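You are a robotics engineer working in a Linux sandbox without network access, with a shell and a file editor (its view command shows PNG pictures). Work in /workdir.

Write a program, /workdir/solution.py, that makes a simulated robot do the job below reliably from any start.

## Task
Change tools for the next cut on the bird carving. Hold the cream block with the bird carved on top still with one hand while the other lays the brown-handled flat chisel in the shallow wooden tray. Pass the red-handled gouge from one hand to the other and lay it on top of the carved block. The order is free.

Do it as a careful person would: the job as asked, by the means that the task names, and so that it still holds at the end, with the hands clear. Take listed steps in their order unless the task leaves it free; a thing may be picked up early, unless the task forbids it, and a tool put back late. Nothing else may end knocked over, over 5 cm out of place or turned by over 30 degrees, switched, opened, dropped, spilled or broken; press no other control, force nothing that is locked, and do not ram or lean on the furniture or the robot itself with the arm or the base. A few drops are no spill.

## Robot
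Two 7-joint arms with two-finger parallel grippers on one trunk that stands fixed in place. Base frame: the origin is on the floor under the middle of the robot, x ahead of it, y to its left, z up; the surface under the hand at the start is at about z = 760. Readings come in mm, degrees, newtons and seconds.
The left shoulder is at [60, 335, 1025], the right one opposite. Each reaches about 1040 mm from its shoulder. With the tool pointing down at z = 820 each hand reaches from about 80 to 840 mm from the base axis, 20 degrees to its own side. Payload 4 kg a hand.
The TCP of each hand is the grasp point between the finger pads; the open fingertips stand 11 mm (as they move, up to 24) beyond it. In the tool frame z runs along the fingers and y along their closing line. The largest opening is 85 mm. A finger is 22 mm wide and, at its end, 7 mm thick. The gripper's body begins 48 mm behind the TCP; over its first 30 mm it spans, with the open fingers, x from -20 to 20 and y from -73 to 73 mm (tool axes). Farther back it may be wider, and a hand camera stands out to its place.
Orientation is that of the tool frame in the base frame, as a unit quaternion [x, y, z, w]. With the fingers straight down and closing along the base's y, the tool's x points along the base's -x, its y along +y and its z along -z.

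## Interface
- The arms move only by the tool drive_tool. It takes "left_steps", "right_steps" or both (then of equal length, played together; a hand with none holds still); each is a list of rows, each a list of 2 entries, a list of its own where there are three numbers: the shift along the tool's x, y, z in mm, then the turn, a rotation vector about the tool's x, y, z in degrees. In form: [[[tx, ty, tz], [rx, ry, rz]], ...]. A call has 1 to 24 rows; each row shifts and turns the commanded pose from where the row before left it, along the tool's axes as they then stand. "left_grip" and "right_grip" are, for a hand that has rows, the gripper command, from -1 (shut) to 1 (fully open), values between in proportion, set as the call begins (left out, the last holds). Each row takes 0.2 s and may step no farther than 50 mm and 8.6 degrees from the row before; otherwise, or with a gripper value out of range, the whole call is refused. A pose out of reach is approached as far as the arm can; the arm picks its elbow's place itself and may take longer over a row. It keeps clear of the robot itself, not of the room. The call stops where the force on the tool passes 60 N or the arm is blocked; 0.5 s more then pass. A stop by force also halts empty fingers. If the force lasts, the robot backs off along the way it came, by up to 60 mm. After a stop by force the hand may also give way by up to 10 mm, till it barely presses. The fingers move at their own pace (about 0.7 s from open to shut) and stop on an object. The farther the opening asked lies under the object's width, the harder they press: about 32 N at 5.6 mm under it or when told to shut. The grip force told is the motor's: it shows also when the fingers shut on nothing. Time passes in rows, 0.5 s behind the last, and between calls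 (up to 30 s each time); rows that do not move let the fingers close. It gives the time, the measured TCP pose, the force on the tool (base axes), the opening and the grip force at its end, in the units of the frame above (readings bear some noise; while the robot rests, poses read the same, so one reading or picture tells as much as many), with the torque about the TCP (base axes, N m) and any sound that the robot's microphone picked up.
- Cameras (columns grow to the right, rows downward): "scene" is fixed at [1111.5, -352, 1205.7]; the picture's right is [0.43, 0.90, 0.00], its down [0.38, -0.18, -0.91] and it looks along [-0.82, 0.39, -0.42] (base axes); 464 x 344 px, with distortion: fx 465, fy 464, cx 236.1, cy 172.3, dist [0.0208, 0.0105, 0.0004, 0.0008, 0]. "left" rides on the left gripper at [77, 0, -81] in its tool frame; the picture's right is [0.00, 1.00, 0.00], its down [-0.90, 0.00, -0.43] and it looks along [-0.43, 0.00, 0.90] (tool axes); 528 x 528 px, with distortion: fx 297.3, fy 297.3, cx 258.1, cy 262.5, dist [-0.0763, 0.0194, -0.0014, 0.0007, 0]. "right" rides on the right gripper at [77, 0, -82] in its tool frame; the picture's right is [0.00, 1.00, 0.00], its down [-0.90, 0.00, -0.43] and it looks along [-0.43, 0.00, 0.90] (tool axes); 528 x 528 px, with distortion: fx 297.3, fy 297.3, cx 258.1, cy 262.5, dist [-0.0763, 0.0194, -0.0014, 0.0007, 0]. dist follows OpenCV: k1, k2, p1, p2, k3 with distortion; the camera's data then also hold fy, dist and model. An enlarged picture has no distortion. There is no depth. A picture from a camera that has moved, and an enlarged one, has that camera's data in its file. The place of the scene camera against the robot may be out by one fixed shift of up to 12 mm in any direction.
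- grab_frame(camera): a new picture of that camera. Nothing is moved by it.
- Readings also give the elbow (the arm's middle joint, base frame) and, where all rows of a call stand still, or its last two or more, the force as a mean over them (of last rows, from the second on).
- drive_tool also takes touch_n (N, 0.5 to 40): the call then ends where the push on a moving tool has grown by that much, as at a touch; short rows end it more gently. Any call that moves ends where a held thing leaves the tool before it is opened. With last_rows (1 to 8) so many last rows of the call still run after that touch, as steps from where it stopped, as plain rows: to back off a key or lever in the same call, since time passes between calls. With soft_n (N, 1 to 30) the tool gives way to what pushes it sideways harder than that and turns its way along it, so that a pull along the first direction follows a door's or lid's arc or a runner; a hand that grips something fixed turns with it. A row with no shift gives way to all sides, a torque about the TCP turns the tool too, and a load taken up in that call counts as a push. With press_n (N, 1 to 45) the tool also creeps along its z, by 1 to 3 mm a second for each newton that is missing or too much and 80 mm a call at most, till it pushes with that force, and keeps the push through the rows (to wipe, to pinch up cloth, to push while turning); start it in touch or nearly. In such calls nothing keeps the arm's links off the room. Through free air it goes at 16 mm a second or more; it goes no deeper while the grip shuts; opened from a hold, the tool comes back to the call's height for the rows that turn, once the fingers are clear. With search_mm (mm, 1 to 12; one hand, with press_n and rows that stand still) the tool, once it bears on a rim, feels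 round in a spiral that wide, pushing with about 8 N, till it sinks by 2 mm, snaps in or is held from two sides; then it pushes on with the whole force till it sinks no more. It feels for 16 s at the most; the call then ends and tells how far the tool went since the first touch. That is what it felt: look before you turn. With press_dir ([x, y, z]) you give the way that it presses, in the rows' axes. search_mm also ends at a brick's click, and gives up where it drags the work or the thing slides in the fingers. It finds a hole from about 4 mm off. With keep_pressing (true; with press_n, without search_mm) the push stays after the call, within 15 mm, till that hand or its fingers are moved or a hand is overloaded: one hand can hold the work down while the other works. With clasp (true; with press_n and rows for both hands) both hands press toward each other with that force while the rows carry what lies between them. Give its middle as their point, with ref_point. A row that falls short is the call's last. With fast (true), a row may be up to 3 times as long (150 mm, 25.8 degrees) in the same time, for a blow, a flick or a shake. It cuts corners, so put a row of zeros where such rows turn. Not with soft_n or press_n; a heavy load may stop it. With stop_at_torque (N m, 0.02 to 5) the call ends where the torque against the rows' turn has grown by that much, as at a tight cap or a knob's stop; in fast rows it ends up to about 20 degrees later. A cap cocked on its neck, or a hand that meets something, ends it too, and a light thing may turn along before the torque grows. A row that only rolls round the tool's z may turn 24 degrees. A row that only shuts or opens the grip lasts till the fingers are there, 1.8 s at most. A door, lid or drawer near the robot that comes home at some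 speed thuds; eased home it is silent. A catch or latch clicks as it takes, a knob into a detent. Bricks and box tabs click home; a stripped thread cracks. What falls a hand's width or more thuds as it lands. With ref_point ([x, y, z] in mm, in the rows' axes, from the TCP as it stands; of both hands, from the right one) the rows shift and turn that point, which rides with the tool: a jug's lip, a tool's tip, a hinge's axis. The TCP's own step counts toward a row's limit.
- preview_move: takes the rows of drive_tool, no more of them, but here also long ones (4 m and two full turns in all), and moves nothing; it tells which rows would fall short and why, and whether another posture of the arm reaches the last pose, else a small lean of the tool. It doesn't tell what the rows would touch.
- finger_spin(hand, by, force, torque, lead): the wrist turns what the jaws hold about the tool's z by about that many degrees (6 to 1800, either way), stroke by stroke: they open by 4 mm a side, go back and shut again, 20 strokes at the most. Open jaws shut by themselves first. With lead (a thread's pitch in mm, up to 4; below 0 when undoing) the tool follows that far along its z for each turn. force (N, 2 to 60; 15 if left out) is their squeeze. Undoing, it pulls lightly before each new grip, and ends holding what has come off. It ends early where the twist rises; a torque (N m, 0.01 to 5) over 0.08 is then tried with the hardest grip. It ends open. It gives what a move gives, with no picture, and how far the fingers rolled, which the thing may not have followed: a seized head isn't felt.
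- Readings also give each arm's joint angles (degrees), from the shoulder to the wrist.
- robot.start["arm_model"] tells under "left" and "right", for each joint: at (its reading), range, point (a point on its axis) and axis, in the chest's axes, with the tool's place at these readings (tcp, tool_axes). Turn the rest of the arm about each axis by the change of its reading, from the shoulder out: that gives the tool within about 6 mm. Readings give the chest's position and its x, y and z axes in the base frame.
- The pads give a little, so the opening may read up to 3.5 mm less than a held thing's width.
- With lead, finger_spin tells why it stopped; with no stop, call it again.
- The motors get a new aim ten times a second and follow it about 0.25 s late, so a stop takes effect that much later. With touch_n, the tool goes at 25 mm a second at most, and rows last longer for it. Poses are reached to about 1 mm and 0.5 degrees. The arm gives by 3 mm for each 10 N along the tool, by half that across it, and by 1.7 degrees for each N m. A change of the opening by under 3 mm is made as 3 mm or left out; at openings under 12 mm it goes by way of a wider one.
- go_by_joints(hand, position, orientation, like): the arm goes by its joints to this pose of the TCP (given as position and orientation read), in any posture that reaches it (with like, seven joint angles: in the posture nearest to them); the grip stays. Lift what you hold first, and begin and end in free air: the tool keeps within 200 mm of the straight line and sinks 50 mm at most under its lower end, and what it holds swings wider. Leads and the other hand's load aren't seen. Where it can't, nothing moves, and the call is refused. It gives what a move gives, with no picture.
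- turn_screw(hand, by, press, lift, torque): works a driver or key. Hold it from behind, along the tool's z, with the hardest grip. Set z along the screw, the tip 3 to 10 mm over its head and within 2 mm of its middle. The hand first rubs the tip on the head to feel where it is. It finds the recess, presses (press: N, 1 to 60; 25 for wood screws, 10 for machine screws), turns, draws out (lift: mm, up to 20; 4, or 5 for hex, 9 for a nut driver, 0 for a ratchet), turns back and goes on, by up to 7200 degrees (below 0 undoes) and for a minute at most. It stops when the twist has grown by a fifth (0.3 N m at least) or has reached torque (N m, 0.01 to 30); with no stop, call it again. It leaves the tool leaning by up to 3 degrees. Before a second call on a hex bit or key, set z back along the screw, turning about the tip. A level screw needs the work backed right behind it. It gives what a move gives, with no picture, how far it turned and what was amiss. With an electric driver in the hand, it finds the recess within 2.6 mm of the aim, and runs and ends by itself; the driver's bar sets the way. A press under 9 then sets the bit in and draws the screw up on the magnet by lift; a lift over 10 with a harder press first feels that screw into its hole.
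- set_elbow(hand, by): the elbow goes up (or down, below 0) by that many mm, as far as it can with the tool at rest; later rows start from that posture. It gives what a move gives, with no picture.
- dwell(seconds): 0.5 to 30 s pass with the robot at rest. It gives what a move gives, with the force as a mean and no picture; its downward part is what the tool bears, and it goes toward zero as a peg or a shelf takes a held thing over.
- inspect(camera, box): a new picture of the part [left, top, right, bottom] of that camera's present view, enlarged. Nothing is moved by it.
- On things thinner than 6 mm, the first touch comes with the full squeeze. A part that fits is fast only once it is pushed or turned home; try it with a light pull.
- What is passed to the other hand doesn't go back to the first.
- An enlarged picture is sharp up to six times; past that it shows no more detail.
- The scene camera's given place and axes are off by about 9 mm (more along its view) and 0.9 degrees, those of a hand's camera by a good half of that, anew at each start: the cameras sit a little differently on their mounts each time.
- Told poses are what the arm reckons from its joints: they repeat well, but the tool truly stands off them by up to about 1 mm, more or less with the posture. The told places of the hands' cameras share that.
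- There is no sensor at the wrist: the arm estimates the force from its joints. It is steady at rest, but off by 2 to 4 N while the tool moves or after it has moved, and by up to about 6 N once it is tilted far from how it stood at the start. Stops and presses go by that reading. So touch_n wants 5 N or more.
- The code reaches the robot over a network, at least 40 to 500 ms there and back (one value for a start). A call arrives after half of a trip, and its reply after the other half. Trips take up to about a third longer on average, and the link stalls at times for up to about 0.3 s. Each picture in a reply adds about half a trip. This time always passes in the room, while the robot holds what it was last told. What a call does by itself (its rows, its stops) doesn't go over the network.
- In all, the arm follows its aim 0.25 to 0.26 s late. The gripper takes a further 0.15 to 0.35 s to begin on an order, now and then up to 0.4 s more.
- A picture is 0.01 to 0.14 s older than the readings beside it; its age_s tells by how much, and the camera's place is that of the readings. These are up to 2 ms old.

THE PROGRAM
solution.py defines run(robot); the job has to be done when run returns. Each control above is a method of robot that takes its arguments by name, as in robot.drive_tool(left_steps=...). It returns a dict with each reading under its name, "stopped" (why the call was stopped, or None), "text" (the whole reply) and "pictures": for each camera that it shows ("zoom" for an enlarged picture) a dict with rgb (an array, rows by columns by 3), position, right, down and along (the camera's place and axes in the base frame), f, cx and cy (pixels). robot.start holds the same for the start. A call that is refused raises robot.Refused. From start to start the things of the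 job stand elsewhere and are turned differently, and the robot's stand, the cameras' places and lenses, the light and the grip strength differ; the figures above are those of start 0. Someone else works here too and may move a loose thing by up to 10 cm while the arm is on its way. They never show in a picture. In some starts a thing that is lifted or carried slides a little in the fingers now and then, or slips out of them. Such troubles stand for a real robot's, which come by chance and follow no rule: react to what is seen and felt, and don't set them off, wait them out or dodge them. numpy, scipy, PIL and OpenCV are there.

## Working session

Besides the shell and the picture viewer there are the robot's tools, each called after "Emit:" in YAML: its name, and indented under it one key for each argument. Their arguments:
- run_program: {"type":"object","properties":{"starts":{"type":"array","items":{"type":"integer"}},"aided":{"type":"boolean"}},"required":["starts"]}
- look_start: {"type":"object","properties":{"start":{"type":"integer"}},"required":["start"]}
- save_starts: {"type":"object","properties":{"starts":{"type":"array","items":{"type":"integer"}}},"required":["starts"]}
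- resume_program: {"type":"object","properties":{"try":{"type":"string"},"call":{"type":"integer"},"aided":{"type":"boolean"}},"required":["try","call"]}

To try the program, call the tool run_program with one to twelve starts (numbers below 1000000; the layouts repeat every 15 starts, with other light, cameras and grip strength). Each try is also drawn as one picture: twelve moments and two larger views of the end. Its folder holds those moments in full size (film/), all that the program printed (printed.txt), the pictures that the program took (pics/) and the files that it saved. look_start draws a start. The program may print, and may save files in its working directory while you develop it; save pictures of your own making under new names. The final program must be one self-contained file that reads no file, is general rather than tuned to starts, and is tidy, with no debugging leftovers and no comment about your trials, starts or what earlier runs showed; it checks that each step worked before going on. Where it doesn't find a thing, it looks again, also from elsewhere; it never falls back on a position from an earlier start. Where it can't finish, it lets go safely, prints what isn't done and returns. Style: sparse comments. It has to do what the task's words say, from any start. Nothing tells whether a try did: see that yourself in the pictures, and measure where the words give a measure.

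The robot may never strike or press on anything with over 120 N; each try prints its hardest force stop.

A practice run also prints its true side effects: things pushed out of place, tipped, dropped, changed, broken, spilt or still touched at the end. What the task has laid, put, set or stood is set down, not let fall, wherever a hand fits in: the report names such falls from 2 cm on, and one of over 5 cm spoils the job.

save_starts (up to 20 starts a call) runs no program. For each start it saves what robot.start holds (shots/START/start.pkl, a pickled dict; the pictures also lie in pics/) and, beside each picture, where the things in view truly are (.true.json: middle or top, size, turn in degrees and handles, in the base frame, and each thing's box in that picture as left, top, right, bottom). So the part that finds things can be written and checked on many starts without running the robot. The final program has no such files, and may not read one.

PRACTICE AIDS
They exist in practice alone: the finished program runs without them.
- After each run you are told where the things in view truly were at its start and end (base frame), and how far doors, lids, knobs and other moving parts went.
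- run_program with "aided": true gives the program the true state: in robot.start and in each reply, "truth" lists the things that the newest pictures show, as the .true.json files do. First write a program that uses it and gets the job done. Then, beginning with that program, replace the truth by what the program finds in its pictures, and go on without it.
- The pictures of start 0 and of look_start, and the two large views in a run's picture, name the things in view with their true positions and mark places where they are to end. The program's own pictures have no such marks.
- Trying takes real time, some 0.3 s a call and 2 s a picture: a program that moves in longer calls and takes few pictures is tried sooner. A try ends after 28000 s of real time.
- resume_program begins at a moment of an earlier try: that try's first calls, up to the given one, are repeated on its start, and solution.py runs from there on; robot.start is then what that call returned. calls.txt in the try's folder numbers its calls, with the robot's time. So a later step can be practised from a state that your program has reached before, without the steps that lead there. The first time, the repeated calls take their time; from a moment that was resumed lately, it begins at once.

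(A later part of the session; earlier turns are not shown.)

```bash
cd /workdir && ls dev runs && cat dev/build.sh && wc -l dev/p*.py dev/v*.py && cat dev/p0_head.py dev/p1_plan.py
```

```text
dev:
build.sh
data.py
k.py
kin0.py
meas.py
old
p0_head.py
p1_plan.py
p2_aided.py
p3_rig.py
p4_job.py
p9_dev.py
t0.py
t1.py
t10.py
t11.py
t12.py
t13.py
t14.py
t15.py
t16.py
t17.py
t18.py
t19.py
t2.py
t20.py
t21.py
t22.py
t23.py
t24.py
t3.py
t4.py
t5.py
t6.py
t7.py
t8.py
t9.py
t_plan.py
t_rest.py
t_tour.py
tile.py
v1_view.py
v2_cal.py
v3_find.py
v4_scene.py

runs:
002_start0
003_start0
004_start0
005_start1
005_start10
005_start12
005_start13
005_start2
005_start3
005_start4
005_start5
005_start6
005_start7
005_start8
005_start9
006_start15
006_start26
007_start16
007_start17
007_start19
007_start20
007_start22
007_start24
007_start28
007_start29
008_start24
009_start24
010_start24
#!/bin/bash
cd /workdir/dev
cat p0_head.py p1_plan.py p3_rig.py v1_view.py v2_cal.py v3_find.py v4_scene.py p4_job.py > ../final.py
if [ "$1" = dev ]; then cat ../final.py p9_dev.py > ../solution.py; else cp ../final.py ../solution.py; fi
python -m py_compile ../solution.py && wc -l ../solution.py
  123 dev/p0_head.py
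  328 dev/p1_plan.py
   42 dev/p2_aided.py
  137 dev/p3_rig.py
  245 dev/p4_job.py
  106 dev/p9_dev.py
   88 dev/v1_view.py
   60 dev/v2_cal.py
  188 dev/v3_find.py
  111 dev/v4_scene.py
 1428 total
"""Lay the chisel in the tray while the block is held, then pass the gouge and lay it on the block.

Lengths are in mm, angles in degrees unless a name says otherwise.
A place is (x, y, z, yaw, pitch); a tool's yaw and pitch point from its butt to its blade.
A hand pose is (x, y, z, heading, lean): heading is the side that its camera is on,
and lean tips the hand over toward that side.
A grip is (offset along the tool, heading less the tool's yaw, lean against the tool, depth beyond the TCP).
"""
import itertools
from collections import namedtuple
from contextlib import suppress

import cv2
import numpy as np
from scipy.optimize import least_squares
from scipy.spatial.transform import Rotation

HANDS = ("left", "right")
OTHER = {"left": "right", "right": "left"}
SIDE = {"left": 1, "right": -1}
UP = np.array([0.0, 0.0, 1.0])

TABLE = 760.0
BLOCK_SIDE, BLOCK_FACE, BLOCK_TOP = 90.0, TABLE + 58, TABLE + 62
TRAY_SIZE, TRAY_INSIDE = (185.0, 150.0), (170.0, 134.0)
TRAY_FLOOR, TRAY_RIM = TABLE + 5, TABLE + 22
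TOOL_END, HANDLE_END, HANDLE_RADIUS = 74.5, 33.5, 10.5
BLADE_WIDTH = {"chisel": 12.0, "gouge": 7.0, "wide gouge": 14.0}
BALANCE, BUTT_GRIP, NECK_GRIP = -12.0, -55.0, 9.0
ON_BENCH, IN_TRAY, ON_BLOCK = (z + HANDLE_RADIUS for z in (TABLE, TRAY_FLOOR, BLOCK_TOP))

FINGER_TIP = 24.0
OPENING, LEAST_OPENING = 48.0, 27.0
CARRY = TABLE + 55
TRAVEL = TABLE + 175
REST = np.array([430, 370, TABLE + 290, 205, 0])
HOLD_FORCE = 14.0
ATTEMPTS = 10


class Trouble(Exception):
    """A step did not work out; the scene has to be looked at afresh."""


def wrap(angle):
    return (np.asarray(angle) + 180.0) % 360.0 - 180.0


def direction(yaw):
    a = np.radians(yaw)
    return np.stack([np.cos(a), np.sin(a), np.zeros_like(a)], -1)


def unit(vectors):
    return vectors / np.linalg.norm(vectors, axis=-1, keepdims=True)


def turn(rotvec):
    rotvec = np.asarray(rotvec, float)
    return Rotation.from_rotvec(rotvec.reshape(-1, 3)).as_matrix().reshape(rotvec.shape + (3,))


def rotvec_of(matrix):
    return Rotation.from_matrix(matrix.reshape(-1, 3, 3)).as_rotvec().reshape(matrix.shape[:-1])


def axes_of(pose):
    ahead, lean = direction(pose[..., 3]), np.radians(pose[..., 4:5])
    x = ahead * np.cos(lean) - UP * np.sin(lean)
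    z = -ahead * np.sin(lean) - UP * np.cos(lean)
    return np.stack([x, np.cross(z, x), z], -1)


def mirrored(pose, hand):
    """A pose given for the left hand, as it is for this hand."""
    return np.array(pose, float) * [1, SIDE[hand], 1, SIDE[hand], 1]


def at_height(pose, z):
    pose = np.array(pose, float)
    pose[..., 2] = z
    return pose


def raised(pose, distance):
    return at_height(pose, pose[2] + distance)


def backed_off(pose, distance):
    pose = np.array(pose, float)
    pose[..., :3] -= distance * axes_of(pose)[..., 2]
    return pose


def make_grip(offset, flip, lean):
    """The deepest grip whose fingertips still clear what the tool lies on."""
    a = np.radians(abs(lean))
    return np.array([offset, flip, lean, FINGER_TIP - (HANDLE_RADIUS - 1.5 - 10 * np.sin(a)) / np.cos(a)])


def tool_axis(place):
    pitch = np.radians(place[..., 4:5])
    return direction(place[..., 3]) * np.cos(pitch) + UP * np.sin(pitch)


def pose_for(place, grip):
    lean = grip[2] - place[4] * np.cos(np.radians(grip[1]))
    return backed_off([*(place[:3] + grip[0] * tool_axis(place)), place[3] + grip[1], lean], grip[3])


def place_for(pose, grip):
    place = np.r_[backed_off(pose, -grip[3])[:3], pose[3] - grip[1], (grip[2] - pose[4]) * np.cos(np.radians(grip[1]))]
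    place[:3] -= grip[0] * tool_axis(place)
    return place


def level_axes(yaw):
    return np.array([direction(yaw), direction(yaw + 90), UP])


def seen_from(place, points):
    """Points in the axes of a place."""
    return (points - place[:3]) @ level_axes(place[3]).T


# ---------------------------------------------------------------- arms and planning

HAND_BALLS = np.array([
    [0, 18, 6, 18], [0, -18, 6, 18], [0, 35, -30, 24], [0, -35, -30, 24], [0, 48, -65, 26], [0, -48, -65, 26],
    [0, 0, -70, 40], [0, 0, -120, 45], [-42, 0, -100, 28], [80, 0, -90, 28], [58, 28, -165, 30],
    [58, -28, -165, 30], [0, 0, -180, 42], [0, 0, -240, 45]], float)
FOREARM, UPPER_ARM = np.linspace(0, 0.8, 5), np.linspace(0, 1, 7)
RADII = np.r_[HAND_BALLS[:, 3], np.full(len(FOREARM), 55.0), np.full(len(UPPER_ARM), 62.0)]
FINGERS, HAND = 4, 12
TRUNK = np.array([[0, 0, z, 45] for z in range(780, 1400, 60)]
                 + [[60, y, z, 55] for y in (-332, 332) for z in range(780, 1000, 60)], float)
SWIVELS = (-20.0, -50.0, -80.0, -110.0)

Route = namedtuple("Route", "grip poses joints balls score")


def gap(a, a_radii, b, b_radii):
    """Least clearance between two sets of balls, over any leading axes."""
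    square = (a ** 2).sum(-1)[..., :, None] + (b ** 2).sum(-1)[..., None, :] - 2 * a @ np.swapaxes(b, -1, -2)
    return (np.sqrt(np.maximum(square, 0)) - a_radii[:, None] - b_radii).min((-1, -2))


def block_gap(points, radii, block):
    outside = np.abs(seen_from(at_height(block, TABLE), points)) - [BLOCK_SIDE / 2, BLOCK_SIDE / 2, BLOCK_TOP - TABLE]
    return (np.linalg.norm(np.maximum(outside, 0), axis=-1) - radii).min(-1)


class Arm:
    """Kinematics of one arm for many postures at once; joint angles are in radians."""

    def __init__(self, start, hand):
        model = start["arm_model"][hand]
        chest, origin = np.array(start["chest axes"]).T, np.array(start["chest position"])
        self.zero, self.limits = np.radians(model["at"]), np.radians(model["range"])
        self.points = np.array(model["point"]) @ chest.T + origin
        self.axes = np.array(model["axis"]) @ chest.T
        self.axes /= np.linalg.norm(self.axes, axis=1, keepdims=True)
        self.tcp, self.tool_axes = chest @ model["tcp"] + origin, chest @ np.array(model["tool_axes"]).T
        self.rest = self.postures(mirrored(REST, hand)[None], [-50.0])[0]

    def forward(self, q):
        rot, shift, points, axes = np.eye(3), np.zeros(q.shape[:-1] + (3,)), [], []
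        for i in range(7):
            points.append(rot @ self.points[i] + shift)
            rot = rot @ turn((q[..., i:i + 1] - self.zero[i]) * self.axes[i])
            axes.append(rot @ self.axes[i])
            shift = points[-1] - rot @ self.points[i]
        return rot @ self.tcp + shift, rot @ self.tool_axes, np.stack(points, -2), np.stack(axes, -2)

    def approach(self, q, pose, rounds, free=np.ones(7)):
        """Least joint motion toward the poses, which is how the arm follows rows."""
        goal = axes_of(pose)
        for _ in range(rounds):
            tcp, rot, points, axes = self.forward(q)
            jac = np.concatenate([np.cross(axes, tcp[:, None] - points) / 1000, axes], 2) * free[:, None]
            error = np.concatenate([(pose[:, :3] - tcp) / 1000, rotvec_of(goal @ rot.transpose(0, 2, 1))], 1)
            step = (jac @ np.linalg.solve(jac.transpose(0, 2, 1) @ jac + 1e-4 * np.eye(6), error[..., None]))[..., 0]
            q = q + step / np.maximum(1, np.abs(step).max(1, keepdims=True) / 0.4)
        return q, np.linalg.norm(error, axis=1)

    def postures(self, poses, swivels):
        """Joint angles for the poses with the third joint at the given swivels; NaN where there are none."""
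        q = np.radians(np.tile([0.0, 50, 0, 80, 40, 70, 0], (len(poses), 1)))
        q[:, 2] = np.radians(swivels)
        rot = self.forward(q)[1]
        spin = rot.transpose(0, 2, 1) @ axes_of(poses)
        q[:, 6] = np.arctan2(spin[:, 1, 0], spin[:, 0, 0]) * np.sign(self.axes[6] @ self.tool_axes[:, 2])
        q, error = self.approach(q, poses, 25, np.array([1.0, 1, 0, 1, 1, 1, 1]))
        q = np.radians(wrap(np.degrees(q)))
        q[(error > 1e-3) | (q[:, 1] < 0) | (q[:, 5] < 0)] = np.nan
        return q

    def follow(self, q, poses, steps):
        """Joint angles and poses along straight legs, each cut into its number of steps."""
        joints, passed, worst = [q], [poses[:, 0]], np.zeros(len(q))
        for leg, count in enumerate(steps):
            for k in range(1, count + 1):
                passed.append(poses[:, leg] + (poses[:, leg + 1] - poses[:, leg]) * k / count)
                q, error = self.approach(q, passed[-1], 3)
                joints.append(q)
                worst = np.maximum(worst, error)
        return np.stack(joints, 1), np.stack(passed, 1), worst < 0.01

    def slack(self, q):
        """Degrees to the nearest joint limit, stretched elbow or straight wrist."""
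        ends = np.minimum(q - self.limits[:, 0], self.limits[:, 1] - q).min(-1)
        return np.degrees(np.minimum(ends, np.minimum(q[..., 3] - 0.25, q[..., 5] - 0.1)))

    def balls(self, q):
        tcp, rot, points, _ = self.forward(q)
        shoulder, elbow, wrist = (points[..., i:i + 1, :] for i in (1, 3, 5))
        return np.concatenate([tcp[..., None, :] + HAND_BALLS[:, :3] @ np.swapaxes(rot, -1, -2),
                               wrist + FOREARM[:, None] * (elbow - wrist),
                               elbow + UPPER_ARM[:, None] * (shoulder - elbow)], -2)

    def room(self, balls):
        """Clearance to the trunk, and of the links to what stands on the bench."""
        outer = slice(0, -len(UPPER_ARM))
        return np.minimum(gap(balls[..., outer, :], RADII[outer], TRUNK[:, :3], TRUNK[:, 3]),
                          (balls[..., HAND + 2:, 2] - RADII[HAND + 2:]).min(-1) - TABLE - 110)


def merit(slack, clearance):
    """Below 0 a move is unsafe; above it, more room counts up to a point."""
    worst = np.minimum((slack - 4) / 20, (clearance - 12) / 50)
    return np.where(worst > 0, np.minimum(worst, 1.0) + 0.1 * np.minimum(worst, 2.0), worst)


def rate_routes(arm, options, swivels, steps, block, loaded):
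    """Simulates (grip, poses) options, each begun at its swivel, and keeps the safe ones, best first.

    loaded is the range of steps in which the tool in the hand has to clear the block.
    """
    if not options:
        return []
    starts = arm.postures(np.array([poses[0] for _, poses in options]), swivels)
    valid = np.flatnonzero(~np.isnan(starts[:, 0]))
    if not len(valid):
        return []
    grips, poses = (np.array([options[i][k] for i in valid]) for k in (0, 1))
    joints, passed, reached = arm.follow(starts[valid], poses, steps)
    balls = arm.balls(joints)
    clearance = np.minimum(arm.room(balls), 2 * block_gap(balls[..., FINGERS:, :], RADII[FINGERS:], block) + 12).min(1)
    carried = passed[:, loaded]
    held = carried[..., :3] + grips[:, None, 3:4] * axes_of(carried)[..., 2]
    along = np.linspace(-65, 65, 6) - grips[:, None, :1]
    tool = held[..., None, :] + along[..., None] * direction(carried[..., 3] - grips[:, None, 1])[..., None, :]
    clearance = np.minimum(clearance, 3 * block_gap(tool, 12.0, block).min(1, initial=100))
    scores = merit(arm.slack(joints).min(1), clearance)
    effort = (np.abs(np.diff(poses[..., 3])).sum(1) / 1500 + np.linalg.norm(np.diff(poses[..., :3], axis=1), axis=2).sum(1) / 4000
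              + np.abs(grips[:, 2]) / 150)
    routes = [Route(grips[i], poses[i], joints[i], balls[i], scores[i] - effort[i])
              for i in np.flatnonzero(reached & (scores > 0))]
    return sorted(routes, key=lambda route: -route.score)


def clear_of(routes, arm, first_step=0):
    """The routes that keep away from an arm at rest."""
    obstacle = arm.balls(arm.rest)
    return [route for route in routes if gap(route.balls[first_step:], RADII, obstacle, RADII).min() > 25]


def turned_from(heading, pose):
    """The pose with its heading reached from the given one the short way and, if not too far, the long way."""
    short = float(wrap(pose[3] - heading))
    ways = [short] + ([short - np.copysign(360, short)] if abs(short) > 60 else [])
    return [np.r_[pose[:3], heading + way, pose[4]] for way in ways]


def carry_routes(arm, block, pick, grips, goals, height):
    """Routes that bring a tool to one of the goals with its axis at the given height on the way.

    The poses are: over the pick, grasp, lifted, half way, over the goal, goal, clear of the goal.
    """
    options, swivels = [], []
    for grip in grips:
        grasp = pose_for(pick, grip)
        level = pose_for(np.array([0, 0, height, 0, 0]), grip)[2]
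        lifted = at_height(grasp, max(level, grasp[2] + 35))
        for goal in goals:
            for end in turned_from(grasp[3], pose_for(goal, grip)):
                over = at_height(end, level)
                middle = (lifted + over) / 2
                away = (middle[:2] - block[:2]) / max(np.linalg.norm(middle[:2] - block[:2]), 1.0)
                for detour, swivel in itertools.product((0, 90) if height < BLOCK_TOP else (0,), SWIVELS):
                    via = middle + np.r_[detour * away, 0, 0, 0]
                    options.append((grip, [at_height(grasp, TRAVEL), grasp, lifted, via, over, end, at_height(end, TRAVEL)]))
                    swivels.append(swivel)
    return rate_routes(arm, options, swivels, (2, 1, 6, 6, 1, 2), block, slice(4, 15))


def hold_pose(block, heading, lean):
    return backed_off([*block[:2], BLOCK_TOP + 11 * np.sin(np.radians(abs(lean))), heading, lean], FINGER_TIP - 2)


def hold_routes(arm, block):
    """Routes from above down onto the block, for a hand that leans away from its camera."""
    options, swivels = [], []
    for heading, lean, swivel in itertools.product(range(0, 360, 20), (-12, -25, -38), SWIVELS):
        pose = hold_pose(block, heading, lean)
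        options.append((np.array([0, 0, lean, 0.0]), [at_height(pose, TRAVEL + 20), pose]))
        swivels.append(swivel)
    return rate_routes(arm, options, swivels, (2,), block, slice(0, 0))


def best_pair(holds, carries, first_step=0):
    """The hold and the carry that go best together, as (score, hold, carry)."""
    carries, best = carries[:150], (-np.inf, None, None)
    moving = np.array([route.balls[first_step:] for route in carries])
    scores = np.array([route.score for route in carries])
    for hold in holds[:120] if carries else ():
        safety = merit(90.0, gap(moving, RADII, hold.balls[-1], RADII).min(1))
        total = np.where(safety > 0, 2 * safety + scores + hold.score, -np.inf)
        if total.max() > best[0]:
            best = (total.max(), hold, carries[np.argmax(total)])
    return best


def plan_chisel(arms, place, grips):
    """The best (holder, holder's route, carrier's route, whether the hold has to wait for the carrier), or None."""
    block, goals = place["block"], tray_goals(place)
    holds = {hand: hold_routes(arms[hand], block) for hand in HANDS}
    for height in (CARRY, ON_BLOCK + 25):
        carries = {hand: carry_routes(arms[hand], block, place["chisel"], grips, goals, height) for hand in HANDS}
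        for late in (False, True):
            pairs = {hand: best_pair(holds[hand], clear_of(carries[OTHER[hand]], arms[hand]), 15) if late else
                     best_pair(clear_of(holds[hand], arms[OTHER[hand]]), carries[OTHER[hand]]) for hand in HANDS}
            holder = max(HANDS, key=lambda hand: pairs[hand][0])
            if pairs[holder][1]:
                return holder, *pairs[holder][1:], late
    return None


def tool_ends(place):
    return place[:3] + np.array([[-TOOL_END], [TOOL_END]]) * tool_axis(place)


def tray_goals(place):
    """Places lengthwise in the tray, in the middle of the widest free lane."""
    tray, half = place["tray"], TRAY_INSIDE[1] / 2
    low, high = -half, half
    if "wide gouge" in place:
        taken = seen_from(tray, tool_ends(place["wide gouge"]))[:, 1]
        low, high = (taken.max() + HANDLE_RADIUS, half) if taken.mean() < 0 else (-half, taken.min() - HANDLE_RADIUS)
    point = tray[:2] + (low + high) / 2 * direction(tray[3] + 90)[:2]
    return [np.array([*point, IN_TRAY, tray[3] + flip, 0]) for flip in (0, 180)]


def block_goal(block, yaw):
    return np.array([*block[:2], ON_BLOCK, yaw, 0])


def block_goals(block):
    return [block_goal(block, block[3] + yaw) for yaw in range(0, 360, 45)]


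def neighbours(place, name):
    """Points on the outlines of the other things, as rows of x, y, top and the room that a finger needs beside them."""
    tool = (2 * TOOL_END, 2 * HANDLE_RADIUS)
    shapes = [("block", (BLOCK_SIDE, BLOCK_SIDE), BLOCK_TOP, 28), ("tray", TRAY_SIZE, TRAY_RIM, 9), ("tray", TRAY_INSIDE, TRAY_RIM, 9)]
    shapes += [(other, tool, place[other][2] + HANDLE_RADIUS, 9) for other in BLADE_WIDTH if other != name and other in place]
    line, one = np.linspace(-1, 1, 60), np.ones(60)
    square = np.c_[np.r_[line, line, one, -one], np.r_[one, -one, line, line]]
    return np.vstack([np.c_[place[other][:2] + (square * size / 2) @ level_axes(place[other][3])[:2, :2], np.tile([top, need], (240, 1))]
                      for other, size, top, need in shapes])


def side_room(place, name, offset):
    """How far the jaws can open to the right and to the left of a tool's axis at a grip."""
    tool, points = place[name], neighbours(place, name)
    along, across, height = seen_from(tool, points[:, :3]).T
    near = (np.abs(along - offset) < 10 + points[:, 3]) & (height > offset * np.sin(np.radians(tool[4])) - HANDLE_RADIUS + 3)
    return [np.min((np.abs(across) - points[:, 3])[near & (side * across >= 0)], initial=99) for side in (-1, 1)]


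def opening_for(place, name, offset):
    return min(OPENING, 2 * min(side_room(place, name, offset)) - 3)


def single_grips(place, name):
    """Grips at the offset that has most room for the fingers, near the balance point if it can be."""
    offset = max((BALANCE, -33.0, NECK_GRIP, BUTT_GRIP), key=lambda offset: min(opening_for(place, name, offset), 40))
    if opening_for(place, name, offset) < LEAST_OPENING:
        return []
    return [make_grip(offset, flip, lean) for flip in (0, 180) for lean in (0, -12, 12, -24, 24)]


def pass_grips(place):
    """Pairs of grips for giver and taker on the two ends of the handle, leaning apart with the cameras outside."""
    ends = [(NECK_GRIP, 0), (BUTT_GRIP, 180)]
    room = [opening_for(place, "gouge", offset) for offset, _ in ends]
    usable = [i for i in (0, 1) if room[i] >= max(LEAST_OPENING, min(max(room), 36))]
    return [(make_grip(*ends[i], give), make_grip(*ends[1 - i], take) - [0, 0, 0, 3])
            for give, take in ((18, 24), (8, 34), (30, 12)) for i in usable]


def meeting_places(place):
    """Places for the pass, low over the bench, the ones with most free bench under them first."""
    spots = [np.array([x, y, CARRY]) for x in range(430, 631, 50) for y in range(-200, 201, 50)]

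    def freedom(spot):
        clear = min(np.linalg.norm(spot[:2] - place[name][:2]) - 120 for name in ("block", "tray"))
        return min(clear, 110) - abs(spot[1]) / 4 - abs(spot[0] - 480) / 5

    chosen = []
    for spot in sorted(spots, key=freedom, reverse=True):
        if len(chosen) < 3 and all(np.linalg.norm(spot - c) > 90 for c in chosen):
            chosen.append(spot)
    return [np.r_[spot, yaw, 0] for spot in chosen for yaw in range(0, 360, 30)]


def take_routes(arm, block, meetings, grip):
    """Routes that come in along the fingers, take the tool at a meeting place and lay it on the block."""
    options, swivels = [], []
    level = pose_for(np.array([0, 0, ON_BLOCK + 35, 0, 0]), grip)[2]
    for meeting, goal in itertools.product(meetings, block_goals(block)):
        grasp = pose_for(meeting, grip)
        for end, swivel in itertools.product(turned_from(grasp[3], pose_for(goal, grip)), SWIVELS[:3]):
            options.append((grip, [backed_off(grasp, 115), grasp, at_height(grasp, level),
                                   at_height(end, level), end, at_height(end, TRAVEL)]))
            swivels.append(swivel)
    return rate_routes(arm, options, swivels, (2, 1, 10, 1, 1), block, slice(2, 3))


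def plan_pass(arms, place, grips):
    """The best (giver, giver's route, taker's route), or None."""
    def reaching(routes, index, meeting):
        return [r for r in routes if np.linalg.norm(r.poses[index, :3] - pose_for(meeting, r.grip)[:3]) < 1][:5]

    gouge, block, meetings = place["gouge"], place["block"], meeting_places(place)
    best, best_score = None, -np.inf
    givers = HANDS if gouge[1] > block[1] else HANDS[::-1]
    for height, giver, (give_grip, take_grip) in itertools.product((CARRY, ON_BLOCK + 25), givers, grips):
        if best_score > (1.6 if height == CARRY else -np.inf):
            break
        taker = OTHER[giver]
        gives = clear_of(carry_routes(arms[giver], block, gouge, [give_grip], meetings, height), arms[taker])
        usable = [meeting for meeting in meetings if reaching(gives, 5, meeting)]
        takes = clear_of(take_routes(arms[taker], block, usable, take_grip), arms[giver])
        for meeting in usable:
            for give, take in itertools.product(reaching(gives, 5, meeting), reaching(takes, 1, meeting)):
                safety = merit(90.0, min(gap(give.balls[16, HAND:], RADII[HAND:], take.balls[:3], RADII).min(),
                                         gap(give.balls[16], RADII, take.balls[:3, HAND:], RADII[HAND:]).min()))
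                if safety > 0 and safety + give.score + take.score > best_score:
                    best, best_score = (giver, give, take), safety + give.score + take.score
    return best
```

```bash
cd /workdir && cat dev/p3_rig.py dev/p4_job.py dev/p9_dev.py
```

```text
# ---------------------------------------------------------------- moving

STILL = [[0.0, 0.0, 0.0], [0.0, 0.0, 0.0]]


class Rig:
    """The robot with its latest readings."""

    def __init__(self, robot):
        self.robot, self.now = robot, robot.start
        self.arms = {hand: Arm(robot.start, hand) for hand in HANDS}

    def frame(self, hand):
        return np.array(self.now[hand + "_position"], float), Rotation.from_quat(self.now[hand + "_orientation"]).as_matrix()

    def pose(self, hand):
        position, rot = self.frame(hand)
        return np.r_[position, np.degrees([np.arctan2(rot[0, 1], -rot[1, 1]), np.arctan2(-rot[2, 0], -rot[2, 2])])]

    def joints(self, hand):
        return np.radians(self.now[hand + "_joint angles"])

    def width(self, hand):
        return self.now[hand + "_width"]

    def bearing(self, hand):
        return self.now[hand + "_wrist_force"][2]

    def holds_tool(self, hand):
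        return 15 < self.width(hand) < 27 and self.now[hand + "_finger_force"] > 8

    def call(self, control, **arguments):
        try:
            self.now = getattr(self.robot, control)(**arguments)
        except self.robot.Refused as refusal:
            raise Trouble(f"{control} was refused: {refusal}")
        return self.now["stopped"]

    def rows(self, hand, poses, step, least=1):
        """Rows through the poses; the first heading is reached the short way, the others as given."""
        position, rot = self.frame(hand)
        poses = np.array(poses, float).reshape(-1, 5)
        here = self.pose(hand)
        here[3] = poses[0, 3] - wrap(poses[0, 3] - here[3])
        rows = []
        for start, end in zip([here, *poses], poses):
            change = end - start
            count = max(least, int(np.ceil(max(np.linalg.norm(change[:3]) / step, np.linalg.norm(change[3:]) / 7))))
            for k in range(1, count + 1):
                pose = start + change * k / count
                axes = axes_of(pose)
                rows.append([(rot.T @ (pose[:3] - position)).tolist(), np.degrees(rotvec_of(rot.T @ axes)).tolist()])
                position, rot = pose[:3], axes
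        return rows

    def play(self, rows, **options):
        """Plays rows for one or both hands and tells why they stopped, if they did."""
        count = max(map(len, rows.values()))
        for first in range(0, count, 24):
            part = {hand + "_steps": (own + [STILL] * count)[first:min(first + 24, count)] for hand, own in rows.items()}
            stopped = self.call("drive_tool", **part, **options)
            if stopped:
                return stopped
        return None

    def move(self, hand, poses, step=40.0):
        stopped = self.play({hand: self.rows(hand, poses, step)})
        goal = np.array(poses, float).reshape(-1, 5)[-1]
        if stopped or np.linalg.norm(self.pose(hand)[:3] - goal[:3]) > 6:
            raise Trouble(f"the {hand} hand did not get there: {stopped or 'out of reach'}")

    def feel(self, hand, pose, step=4.0, force=6.0):
        """Moves slowly to the pose; true if something was touched on the way."""
        return bool(self.play({hand: self.rows(hand, pose, step)}, touch_n=force))

    def open(self, hand, width):
        self.play({hand: [STILL]}, **{hand + "_grip": 2 * width / 85 - 1})

    def press_down(self, hand, force, rows=(STILL,) * 8):
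        down = (self.frame(hand)[1].T @ -UP).tolist()
        self.play({hand: list(rows)}, press_n=force, press_dir=down, keep_pressing=True)

    def ease_off(self, hand):
        """Ends a push, in which the commanded pose lies under the measured one."""
        self.play({hand: self.rows(hand, raised(self.pose(hand), 30), 10)})

    def rise(self, hand, z=TRAVEL):
        if self.pose(hand)[2] < z - 3:
            self.move(hand, at_height(self.pose(hand), z))

    def swing_clearance(self, hand, starts, ends):
        """Clearance along straight joint moves, to the other arm, the trunk and things on the bench."""
        arm, other = self.arms[hand], OTHER[hand]
        balls = arm.balls(starts[:, None] + np.linspace(0, 1, 16)[:, None] * (ends - starts)[:, None])
        obstacle = self.arms[other].balls(self.joints(other))
        low = (balls[..., :HAND, 2] - RADII[:HAND]).min(-1) - BLOCK_TOP - 25
        return np.minimum(np.minimum(gap(balls, RADII, obstacle, RADII), arm.room(balls)), low).min(1)

    def swing(self, hand, joints):
        """Goes to a posture by the joints, by way of another one where the straight move is tight."""
        arm, here = self.arms[hand], self.joints(hand)
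        stops, direct = [joints], self.swing_clearance(hand, here[None], joints[None])[0]
        if direct < 35:
            grid = np.array(list(itertools.product((330, 450, 570), SIDE[hand] * np.array([50, 200, 350, 500]),
                                                   (TRAVEL + 20, TRAVEL + 120), range(0, 360, 45), [0], SWIVELS[:3])), float)
            vias = arm.postures(grid[:, :5], grid[:, 5])
            vias = vias[arm.slack(vias) > 8]
            clear = np.minimum(self.swing_clearance(hand, np.tile(here, (len(vias), 1)), vias),
                               self.swing_clearance(hand, vias, np.tile(joints, (len(vias), 1))))
            effort = np.abs(vias - here).max(1) + np.abs(vias - joints).max(1)
            best = np.argmax(np.minimum(clear, 40) - 2 * effort)
            if clear[best] > direct + 5:
                stops, direct = [vias[best], joints], clear[best]
        if direct < 0:
            raise Trouble(f"no clear way for the {hand} arm")
        for q in stops:
            tcp, rot, _, _ = arm.forward(q)
            if self.call("go_by_joints", hand=hand, position=tcp.tolist(), like=np.degrees(q).tolist(),
                         orientation=Rotation.from_matrix(rot).as_quat().tolist()):
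                raise Trouble(f"the {hand} arm was stopped: {self.now['stopped']}")

    def park(self, hand):
        self.rise(hand)
        if np.abs(self.arms[hand].rest - self.joints(hand)).max() > 0.15:
            self.swing(hand, self.arms[hand].rest)

    def park_both(self):
        """Parks the outer hand first, or the other one if that is in its way."""
        first, second = sorted(HANDS, key=lambda hand: -SIDE[hand] * self.pose(hand)[1])
        try:
            self.park(first)
        except Trouble:
            self.park(second)
            second = first
        self.park(second)


# ---------------------------------------------------------------- the job

GOALS = {"chisel": "tray", "gouge": "block"}


class Job:
    def __init__(self, robot):
        self.rig = Rig(robot)
        self.scene = Scene(self.rig)
        self.taker = None
        self.set_down = set()
        self.trails = {}

    def check(self, name, hand, tolerance=25.0):
        self.scene.check(name, self.scene.look(hand), tolerance)
        return self.scene.place[name]

    def hold_block(self, hand, route):
        """Presses on the block's top with the fingertips; gives the force that the hand read before."""
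        rig = self.rig
        rig.open(hand, 40)
        rig.swing(hand, route.joints[0])
        pose = hold_pose(self.check("block", hand), *route.poses[-1, 3:])
        rig.move(hand, raised(pose, 25))
        self.check("block", hand, 14)
        free = rig.bearing(hand)
        if not rig.feel(hand, raised(pose, -14)) or abs(rig.pose(hand)[2] - pose[2]) > 9:
            raise Trouble("the block's top is not where it was seen")
        rig.press_down(hand, HOLD_FORCE)
        self.keep_holding(hand, free)
        return free

    def keep_holding(self, hand, free):
        if self.rig.bearing(hand) - free < HOLD_FORCE / 2:
            self.rig.press_down(hand, HOLD_FORCE)
        if self.rig.bearing(hand) - free < HOLD_FORCE / 3:
            raise Trouble("the hand does not bear on the block")

    def make_room(self, name, hands):
        """Draws a tool away from what it lies against, with the fingertips on its handle."""
        rig, place = self.rig, self.scene.place
        right, left = side_room(place, name, BALANCE)
        away = np.r_[direction(place[name][3] + (90 if left > right else -90)), 0, 0]
        for hand in sorted(hands, key=lambda hand: -SIDE[hand] * place[name][1]):
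            touches = [pose_for(place[name], [BALANCE, flip, 0, FINGER_TIP + HANDLE_RADIUS]) + 2 * away for flip in (0, 180)]
            options = [(np.zeros(4), [at_height(touch, TRAVEL), touch]) for touch in touches for _ in SWIVELS]
            routes = clear_of(rate_routes(rig.arms[hand], options, SWIVELS * 2, (2,), place["block"], slice(0, 0)), rig.arms[OTHER[hand]])
            if routes:
                touch = routes[0].poses[1]
                rig.open(hand, 0)
                rig.swing(hand, routes[0].joints[0])
                rig.move(hand, raised(touch, 20))
                if rig.feel(hand, raised(touch, -8)):
                    rig.press_down(hand, 6, rig.rows(hand, rig.pose(hand) + 30 * away, 3))
                break
        raise Trouble(f"the fingers had no room beside the {name}")

    def pick_up(self, name, hand, route):
        rig = self.rig
        rig.open(hand, OPENING)
        rig.swing(hand, route.joints[0])
        rig.move(hand, raised(pose_for(self.check(name, hand), route.grip), 45))
        grasp = pose_for(self.check(name, hand, 12), route.grip)
        opening = max(opening_for(self.scene.place, name, route.grip[0]), LEAST_OPENING)
        if opening < OPENING:
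            rig.open(hand, opening)
        rig.move(hand, raised(grasp, 28))
        if rig.feel(hand, grasp, step=5):
            if rig.pose(hand)[2] - grasp[2] > 7:
                raise Trouble(f"the fingers landed on something before they were round the {name}")
            rig.move(hand, raised(rig.pose(hand), 3.5))
        self.set_down.discard(name)
        rig.open(hand, 0)
        if not rig.holds_tool(hand):
            raise Trouble(f"the fingers missed the {name}")
        self.trails[hand] = [grasp]
        self.carry(name, hand, [at_height(grasp, route.poses[2, 2]), *route.poses[3:5]])

    def carry(self, name, hand, poses):
        poses, trail = np.array(poses, float).reshape(-1, 5), self.trails[hand]
        self.rig.move(hand, poses, step=25)
        if not self.rig.holds_tool(hand):
            raise Trouble(f"the {name} slipped out")
        poses[:, 3] += trail[-1][3] + wrap(poses[0, 3] - trail[-1][3]) - poses[0, 3]
        trail.extend(poses)

    def lay(self, name, hand, pose):
        """Lowers the tool until it is borne, and lets go."""
        rig = self.rig
        self.carry(name, hand, raised(pose, 22))
        touched = rig.feel(hand, raised(pose, -10), step=2.5, force=5)
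        if not rig.holds_tool(hand):
            raise Trouble(f"the {name} slipped out")
        if not touched or rig.pose(hand)[2] - pose[2] > 14:
            raise Trouble(f"the {name} did not meet its support at the height that was seen")
        self.let_go(hand)
        self.set_down.add(name)

    def let_go(self, hand):
        self.rig.open(hand, 36)
        self.rig.ease_off(hand)
        self.rig.rise(hand)

    def lay_chisel(self):
        rig, scene = self.rig, self.scene
        grips = single_grips(scene.place, "chisel")
        plan = plan_chisel(rig.arms, scene.place, grips) if grips else self.make_room("chisel", HANDS)
        if not plan:
            raise Trouble("no way to reach block, chisel and tray together")
        holder, hold, route, late = plan
        hand = OTHER[holder]
        if late:
            self.pick_up("chisel", hand, route)
        free = self.hold_block(holder, hold)
        if not late:
            self.pick_up("chisel", hand, route)
        view = scene.look(hand)
        grip = scene.in_hand("chisel", hand, route.grip, [view])
        scene.check("tray", view, 30)
        goal = min(tray_goals(scene.place), key=lambda goal: abs(wrap(goal[3] + grip[1] - rig.pose(hand)[3])))
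        self.keep_holding(holder, free)
        self.lay("chisel", hand, pose_for(goal, grip))
        scene.place["chisel"] = goal
        rig.ease_off(holder)

    def take_over(self, giver, give_grip, route):
        """Closes the other hand on the free end of the gouge's handle; gives its grip."""
        rig, scene, taker = self.rig, self.scene, OTHER[giver]
        rig.open(taker, OPENING)
        rig.swing(taker, route.joints[0])
        for _ in range(3):
            give_grip = scene.in_hand("gouge", giver, give_grip, [scene.look(giver), scene.look(taker)])
            if not rig.holds_tool(giver):
                raise Trouble("the gouge slipped out")
            spacing = abs(NECK_GRIP - BUTT_GRIP) * np.sign(route.grip[0] - give_grip[0])
            grip = np.r_[np.clip(give_grip[0] + spacing, BUTT_GRIP - 6, NECK_GRIP + 6), route.grip[1:]]
            grasp = pose_for(place_for(rig.pose(giver), give_grip), grip)
            rig.move(taker, backed_off(grasp, 40))
            if not rig.feel(taker, grasp, step=5):
                rig.open(taker, 0)
                if rig.holds_tool(taker):
                    self.trails[taker] = [raised(grasp, ON_BENCH - CARRY), grasp]
                    return grip
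                rig.open(taker, OPENING)
            rig.move(taker, backed_off(grasp, 115))
        raise Trouble("the second hand did not get hold of the gouge")

    def pass_gouge(self):
        """Picks up the gouge and passes it; gives the taker's grip with the gouge over the block."""
        rig, place = self.rig, self.scene.place
        grips = pass_grips(place)
        plan = plan_pass(rig.arms, place, grips) if grips else self.make_room("gouge", HANDS)
        if not plan:
            raise Trouble("no way to pass the gouge")
        giver, give, take = plan
        taker = OTHER[giver]
        self.pick_up("gouge", giver, give)
        self.carry("gouge", giver, give.poses[5])
        try:
            grip = self.take_over(giver, give.grip, take)
        except Trouble:
            rig.park(taker)
            raise
        rig.open(giver, OPENING)
        self.taker = taker
        rig.move(giver, backed_off(rig.pose(giver), 115))
        rig.park(giver)
        self.carry("gouge", taker, take.poses[2:4])
        return grip

    def fetch_gouge(self):
        """Once passed, the gouge stays with the taker: that hand alone picks it up again."""
        arms, place = self.rig.arms, self.scene.place
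        grips = single_grips(place, "gouge") or self.make_room("gouge", [self.taker])
        routes = carry_routes(arms[self.taker], place["block"], place["gouge"], grips, block_goals(place["block"]), ON_BLOCK + 35)
        routes = clear_of(routes, arms[OTHER[self.taker]])
        if not routes:
            raise Trouble(f"the {self.taker} hand does not reach the gouge")
        self.pick_up("gouge", self.taker, routes[0])
        return routes[0].grip

    def lay_gouge(self):
        scene = self.scene
        grip = self.fetch_gouge() if self.taker else self.pass_gouge()
        view = scene.look(self.taker)
        grip = scene.in_hand("gouge", self.taker, grip, [view])
        scene.check("block", view, 40)
        goal = block_goal(scene.place["block"], self.rig.pose(self.taker)[3] - grip[1])
        self.lay("gouge", self.taker, pose_for(goal, grip))
        scene.place["gouge"] = goal

    def put_back(self, hand):
        """Takes a held tool back along the way that it came and sets it down."""
        rig, trail = self.rig, self.trails.get(hand, [])
        if len(trail) > 1:
            with suppress(Trouble):
                rig.move(hand, trail[:0:-1], step=25)
        if rig.holds_tool(hand):
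            rig.feel(hand, at_height(rig.pose(hand), TABLE + 10), force=5)
        self.let_go(hand)

    def recover(self):
        """Leaves both hands empty and clear of things."""
        rig = self.rig
        for hand in HANDS:
            if rig.holds_tool(hand):
                with suppress(Trouble):
                    self.put_back(hand)
        for hand in HANDS:
            with suppress(Trouble):
                if rig.pose(hand)[2] < TRAVEL - 30:
                    rig.ease_off(hand)
                rig.open(hand, OPENING)
        with suppress(Trouble):
            rig.park_both()

    def holds(self, name):
        scene = self.scene
        return name in self.set_down and scene.has(name, GOALS[name]) and (
            scene.chisel_in_tray() if name == "chisel" else scene.gouge_on_block())

    def achieve(self, name, step):
        """Tries a step, each time after a look round, until the look shows that it holds."""
        for tries_left in range(ATTEMPTS, -1, -1):
            try:
                self.scene.survey(name, "block", "tray")
                if self.holds(name) or not tries_left:
                    return
                self.scene.fresh = False
                step()
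            except Trouble as trouble:
                print(f"With the {name}: {trouble}.")
                self.recover()


def run(robot):
    job = Job(robot)
    job.achieve("chisel", job.lay_chisel)
    job.achieve("gouge", job.lay_gouge)
    if not job.holds("chisel"):
        print("Not done: the chisel has not been laid in the tray.")
    if not job.holds("gouge"):
        print("Not done: the gouge has not been passed and laid on the block.")


# ---------------------------------------------------------------- development only
import pickle, time, traceback
np.set_printoptions(precision=1, suppress=True, linewidth=200)
NAMES = {'block': 'carved bird block', 'tray': 'tool tray', 'chisel': 'flat chisel', 'gouge': 'narrow gouge', 'wide gouge': 'wide gouge'}
SHOTS, TRUTH, LOG, TAG = [], {}, [], ['']


def log(*a):
    LOG.append(' '.join(map(str, a)))


def err(name, place):
    if name not in TRUTH or place is None:
        return place
    t = TRUTH[name]
    e = np.r_[seen_from(t, place[:3]), wrap(place[3] - t[3]), place[4]]
    if name in BOXES:
        m = 90 if name == 'block' else 180
        e[3] = (e[3] + m / 2) % m - m / 2
        e[2] = 0
    return f'{place} err {e}'


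class Spy:
    def __init__(self, robot):
        self.robot, self.start, self.Refused = robot, robot.start, robot.Refused

    def __getattr__(self, control):
        def call(**arguments):
            reply = getattr(self.robot, control)(**arguments)
            if control == 'grab_frame':
                hand = arguments['camera']
                pic = dict(reply['pictures'][hand])
                pic['rgb'] = cv2.imencode('.png', pic['rgb'])[1]
                truth = reply.get('truth') or []
                for k, n in NAMES.items():
                    for t in truth:
                        if t['name'] == n and 'centre' in t and 'yaw' in t:
                            TRUTH[k] = np.array(t['centre'] + [t['yaw'], 0], float)
                SHOTS.append(dict(hand=hand, pic=pic, truth=truth, tag=TAG[0], now={k: v for k, v in self.rig.now.items() if k.startswith(('left', 'right', 'time'))}))
            elif reply.get('stopped'):
                log('   stopped', control, reply['stopped'], 't', reply['time'])
            if control != 'grab_frame' and 'heard' in reply['text'].lower() or 'sound' in reply:
                log('   sound', reply.get('sound'), 't', reply.get('time'))
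            return reply
        return call


def traced(owner, name, report, tag=None):
    plain = getattr(owner, name) if isinstance(owner, type) else owner[name]

    def wrapper(*a, **k):
        t = time.process_time()
        if tag:
            TAG[0] = tag(*a)
        try:
            out = plain(*a, **k)
        except Trouble as trouble:
            log(name, 'TROUBLE', trouble)
            raise
        text = report(out, *a)
        if text:
            log(name, text, '(%.1fs)' % (time.process_time() - t))
        return out
    if isinstance(owner, type):
        setattr(owner, name, wrapper)
    else:
        owner[name] = wrapper


LAST = [None]
traced(globals(), 'best_sighting', lambda out, *a: LAST.__setitem__(0, out))
traced(globals(), 'calibrate', lambda out, *a: out)
traced(globals(), 'plan_chisel', lambda out, *a: out and f'holder {out[0]} hold {out[1].poses[-1]} {out[1].score:.2f} grip {out[2].grip} {out[2].score:.2f} late {out[3]} lift {out[2].poses[2, 2]:.0f}')
traced(globals(), 'plan_pass', lambda out, *a: out and f'giver {out[0]} grip {out[1].grip} {out[1].score:.2f} at {out[1].poses[5]} take {out[2].grip} {out[2].score:.2f}')
traced(Scene, 'search', lambda out, s, name, *a: f'{name} q {out.quality:.2f} {err(name, out.place)}')
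traced(Scene, 'tour', lambda out, s, *a: f"t {s.rig.now['time']} shots {len(SHOTS)}", lambda *a: 'tour')
traced(Scene, 'check', lambda out, s, name, *a: f'{name} q {LAST[0].quality:.2f} {err(name, s.place[name])} shot {len(SHOTS) - 1}', lambda s, name, *a: 'check ' + name)
traced(Scene, 'in_hand', lambda out, s, name, hand, grip, views: f'{name} {grip} -> {out} {err(name, place_for(s.rig.pose(hand), out))} shot {len(SHOTS) - 1}', lambda s, name, *a: 'hand ' + name)
traced(Rig, 'feel', lambda out, r, hand, pose, *a: f'{hand} touched {out} at {r.pose(hand)} aim {pose} width {r.width(hand)}')
traced(Job, 'keep_holding', lambda out, j, hand, free: f'{j.rig.bearing(hand) - free:.1f} N')
traced(Job, 'recover', lambda out, j: f"t {j.rig.now['time']}")
traced(Job, 'make_room', lambda out, *a: 'x')
traced(Job, 'put_back', lambda out, j, hand: hand)
plain_run, plain_rig = run, Rig.__init__


def rig_init(self, robot):
    robot.rig = self
    plain_rig(self, robot)


Rig.__init__ = rig_init


def run(robot):
    spy = Spy(robot)
    try:
        plain_run(spy)
    except Exception:
        print(traceback.format_exc())
    log('end t', spy.rig.now['time'], 'cpu %.0f' % time.process_time())
    open('log.txt', 'w').write('\n'.join(LOG) + '\n')
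    pickle.dump(dict(start={k: v for k, v in robot.start.items() if k != 'pictures'}, shots=SHOTS), open('shots.pkl', 'wb'))
```

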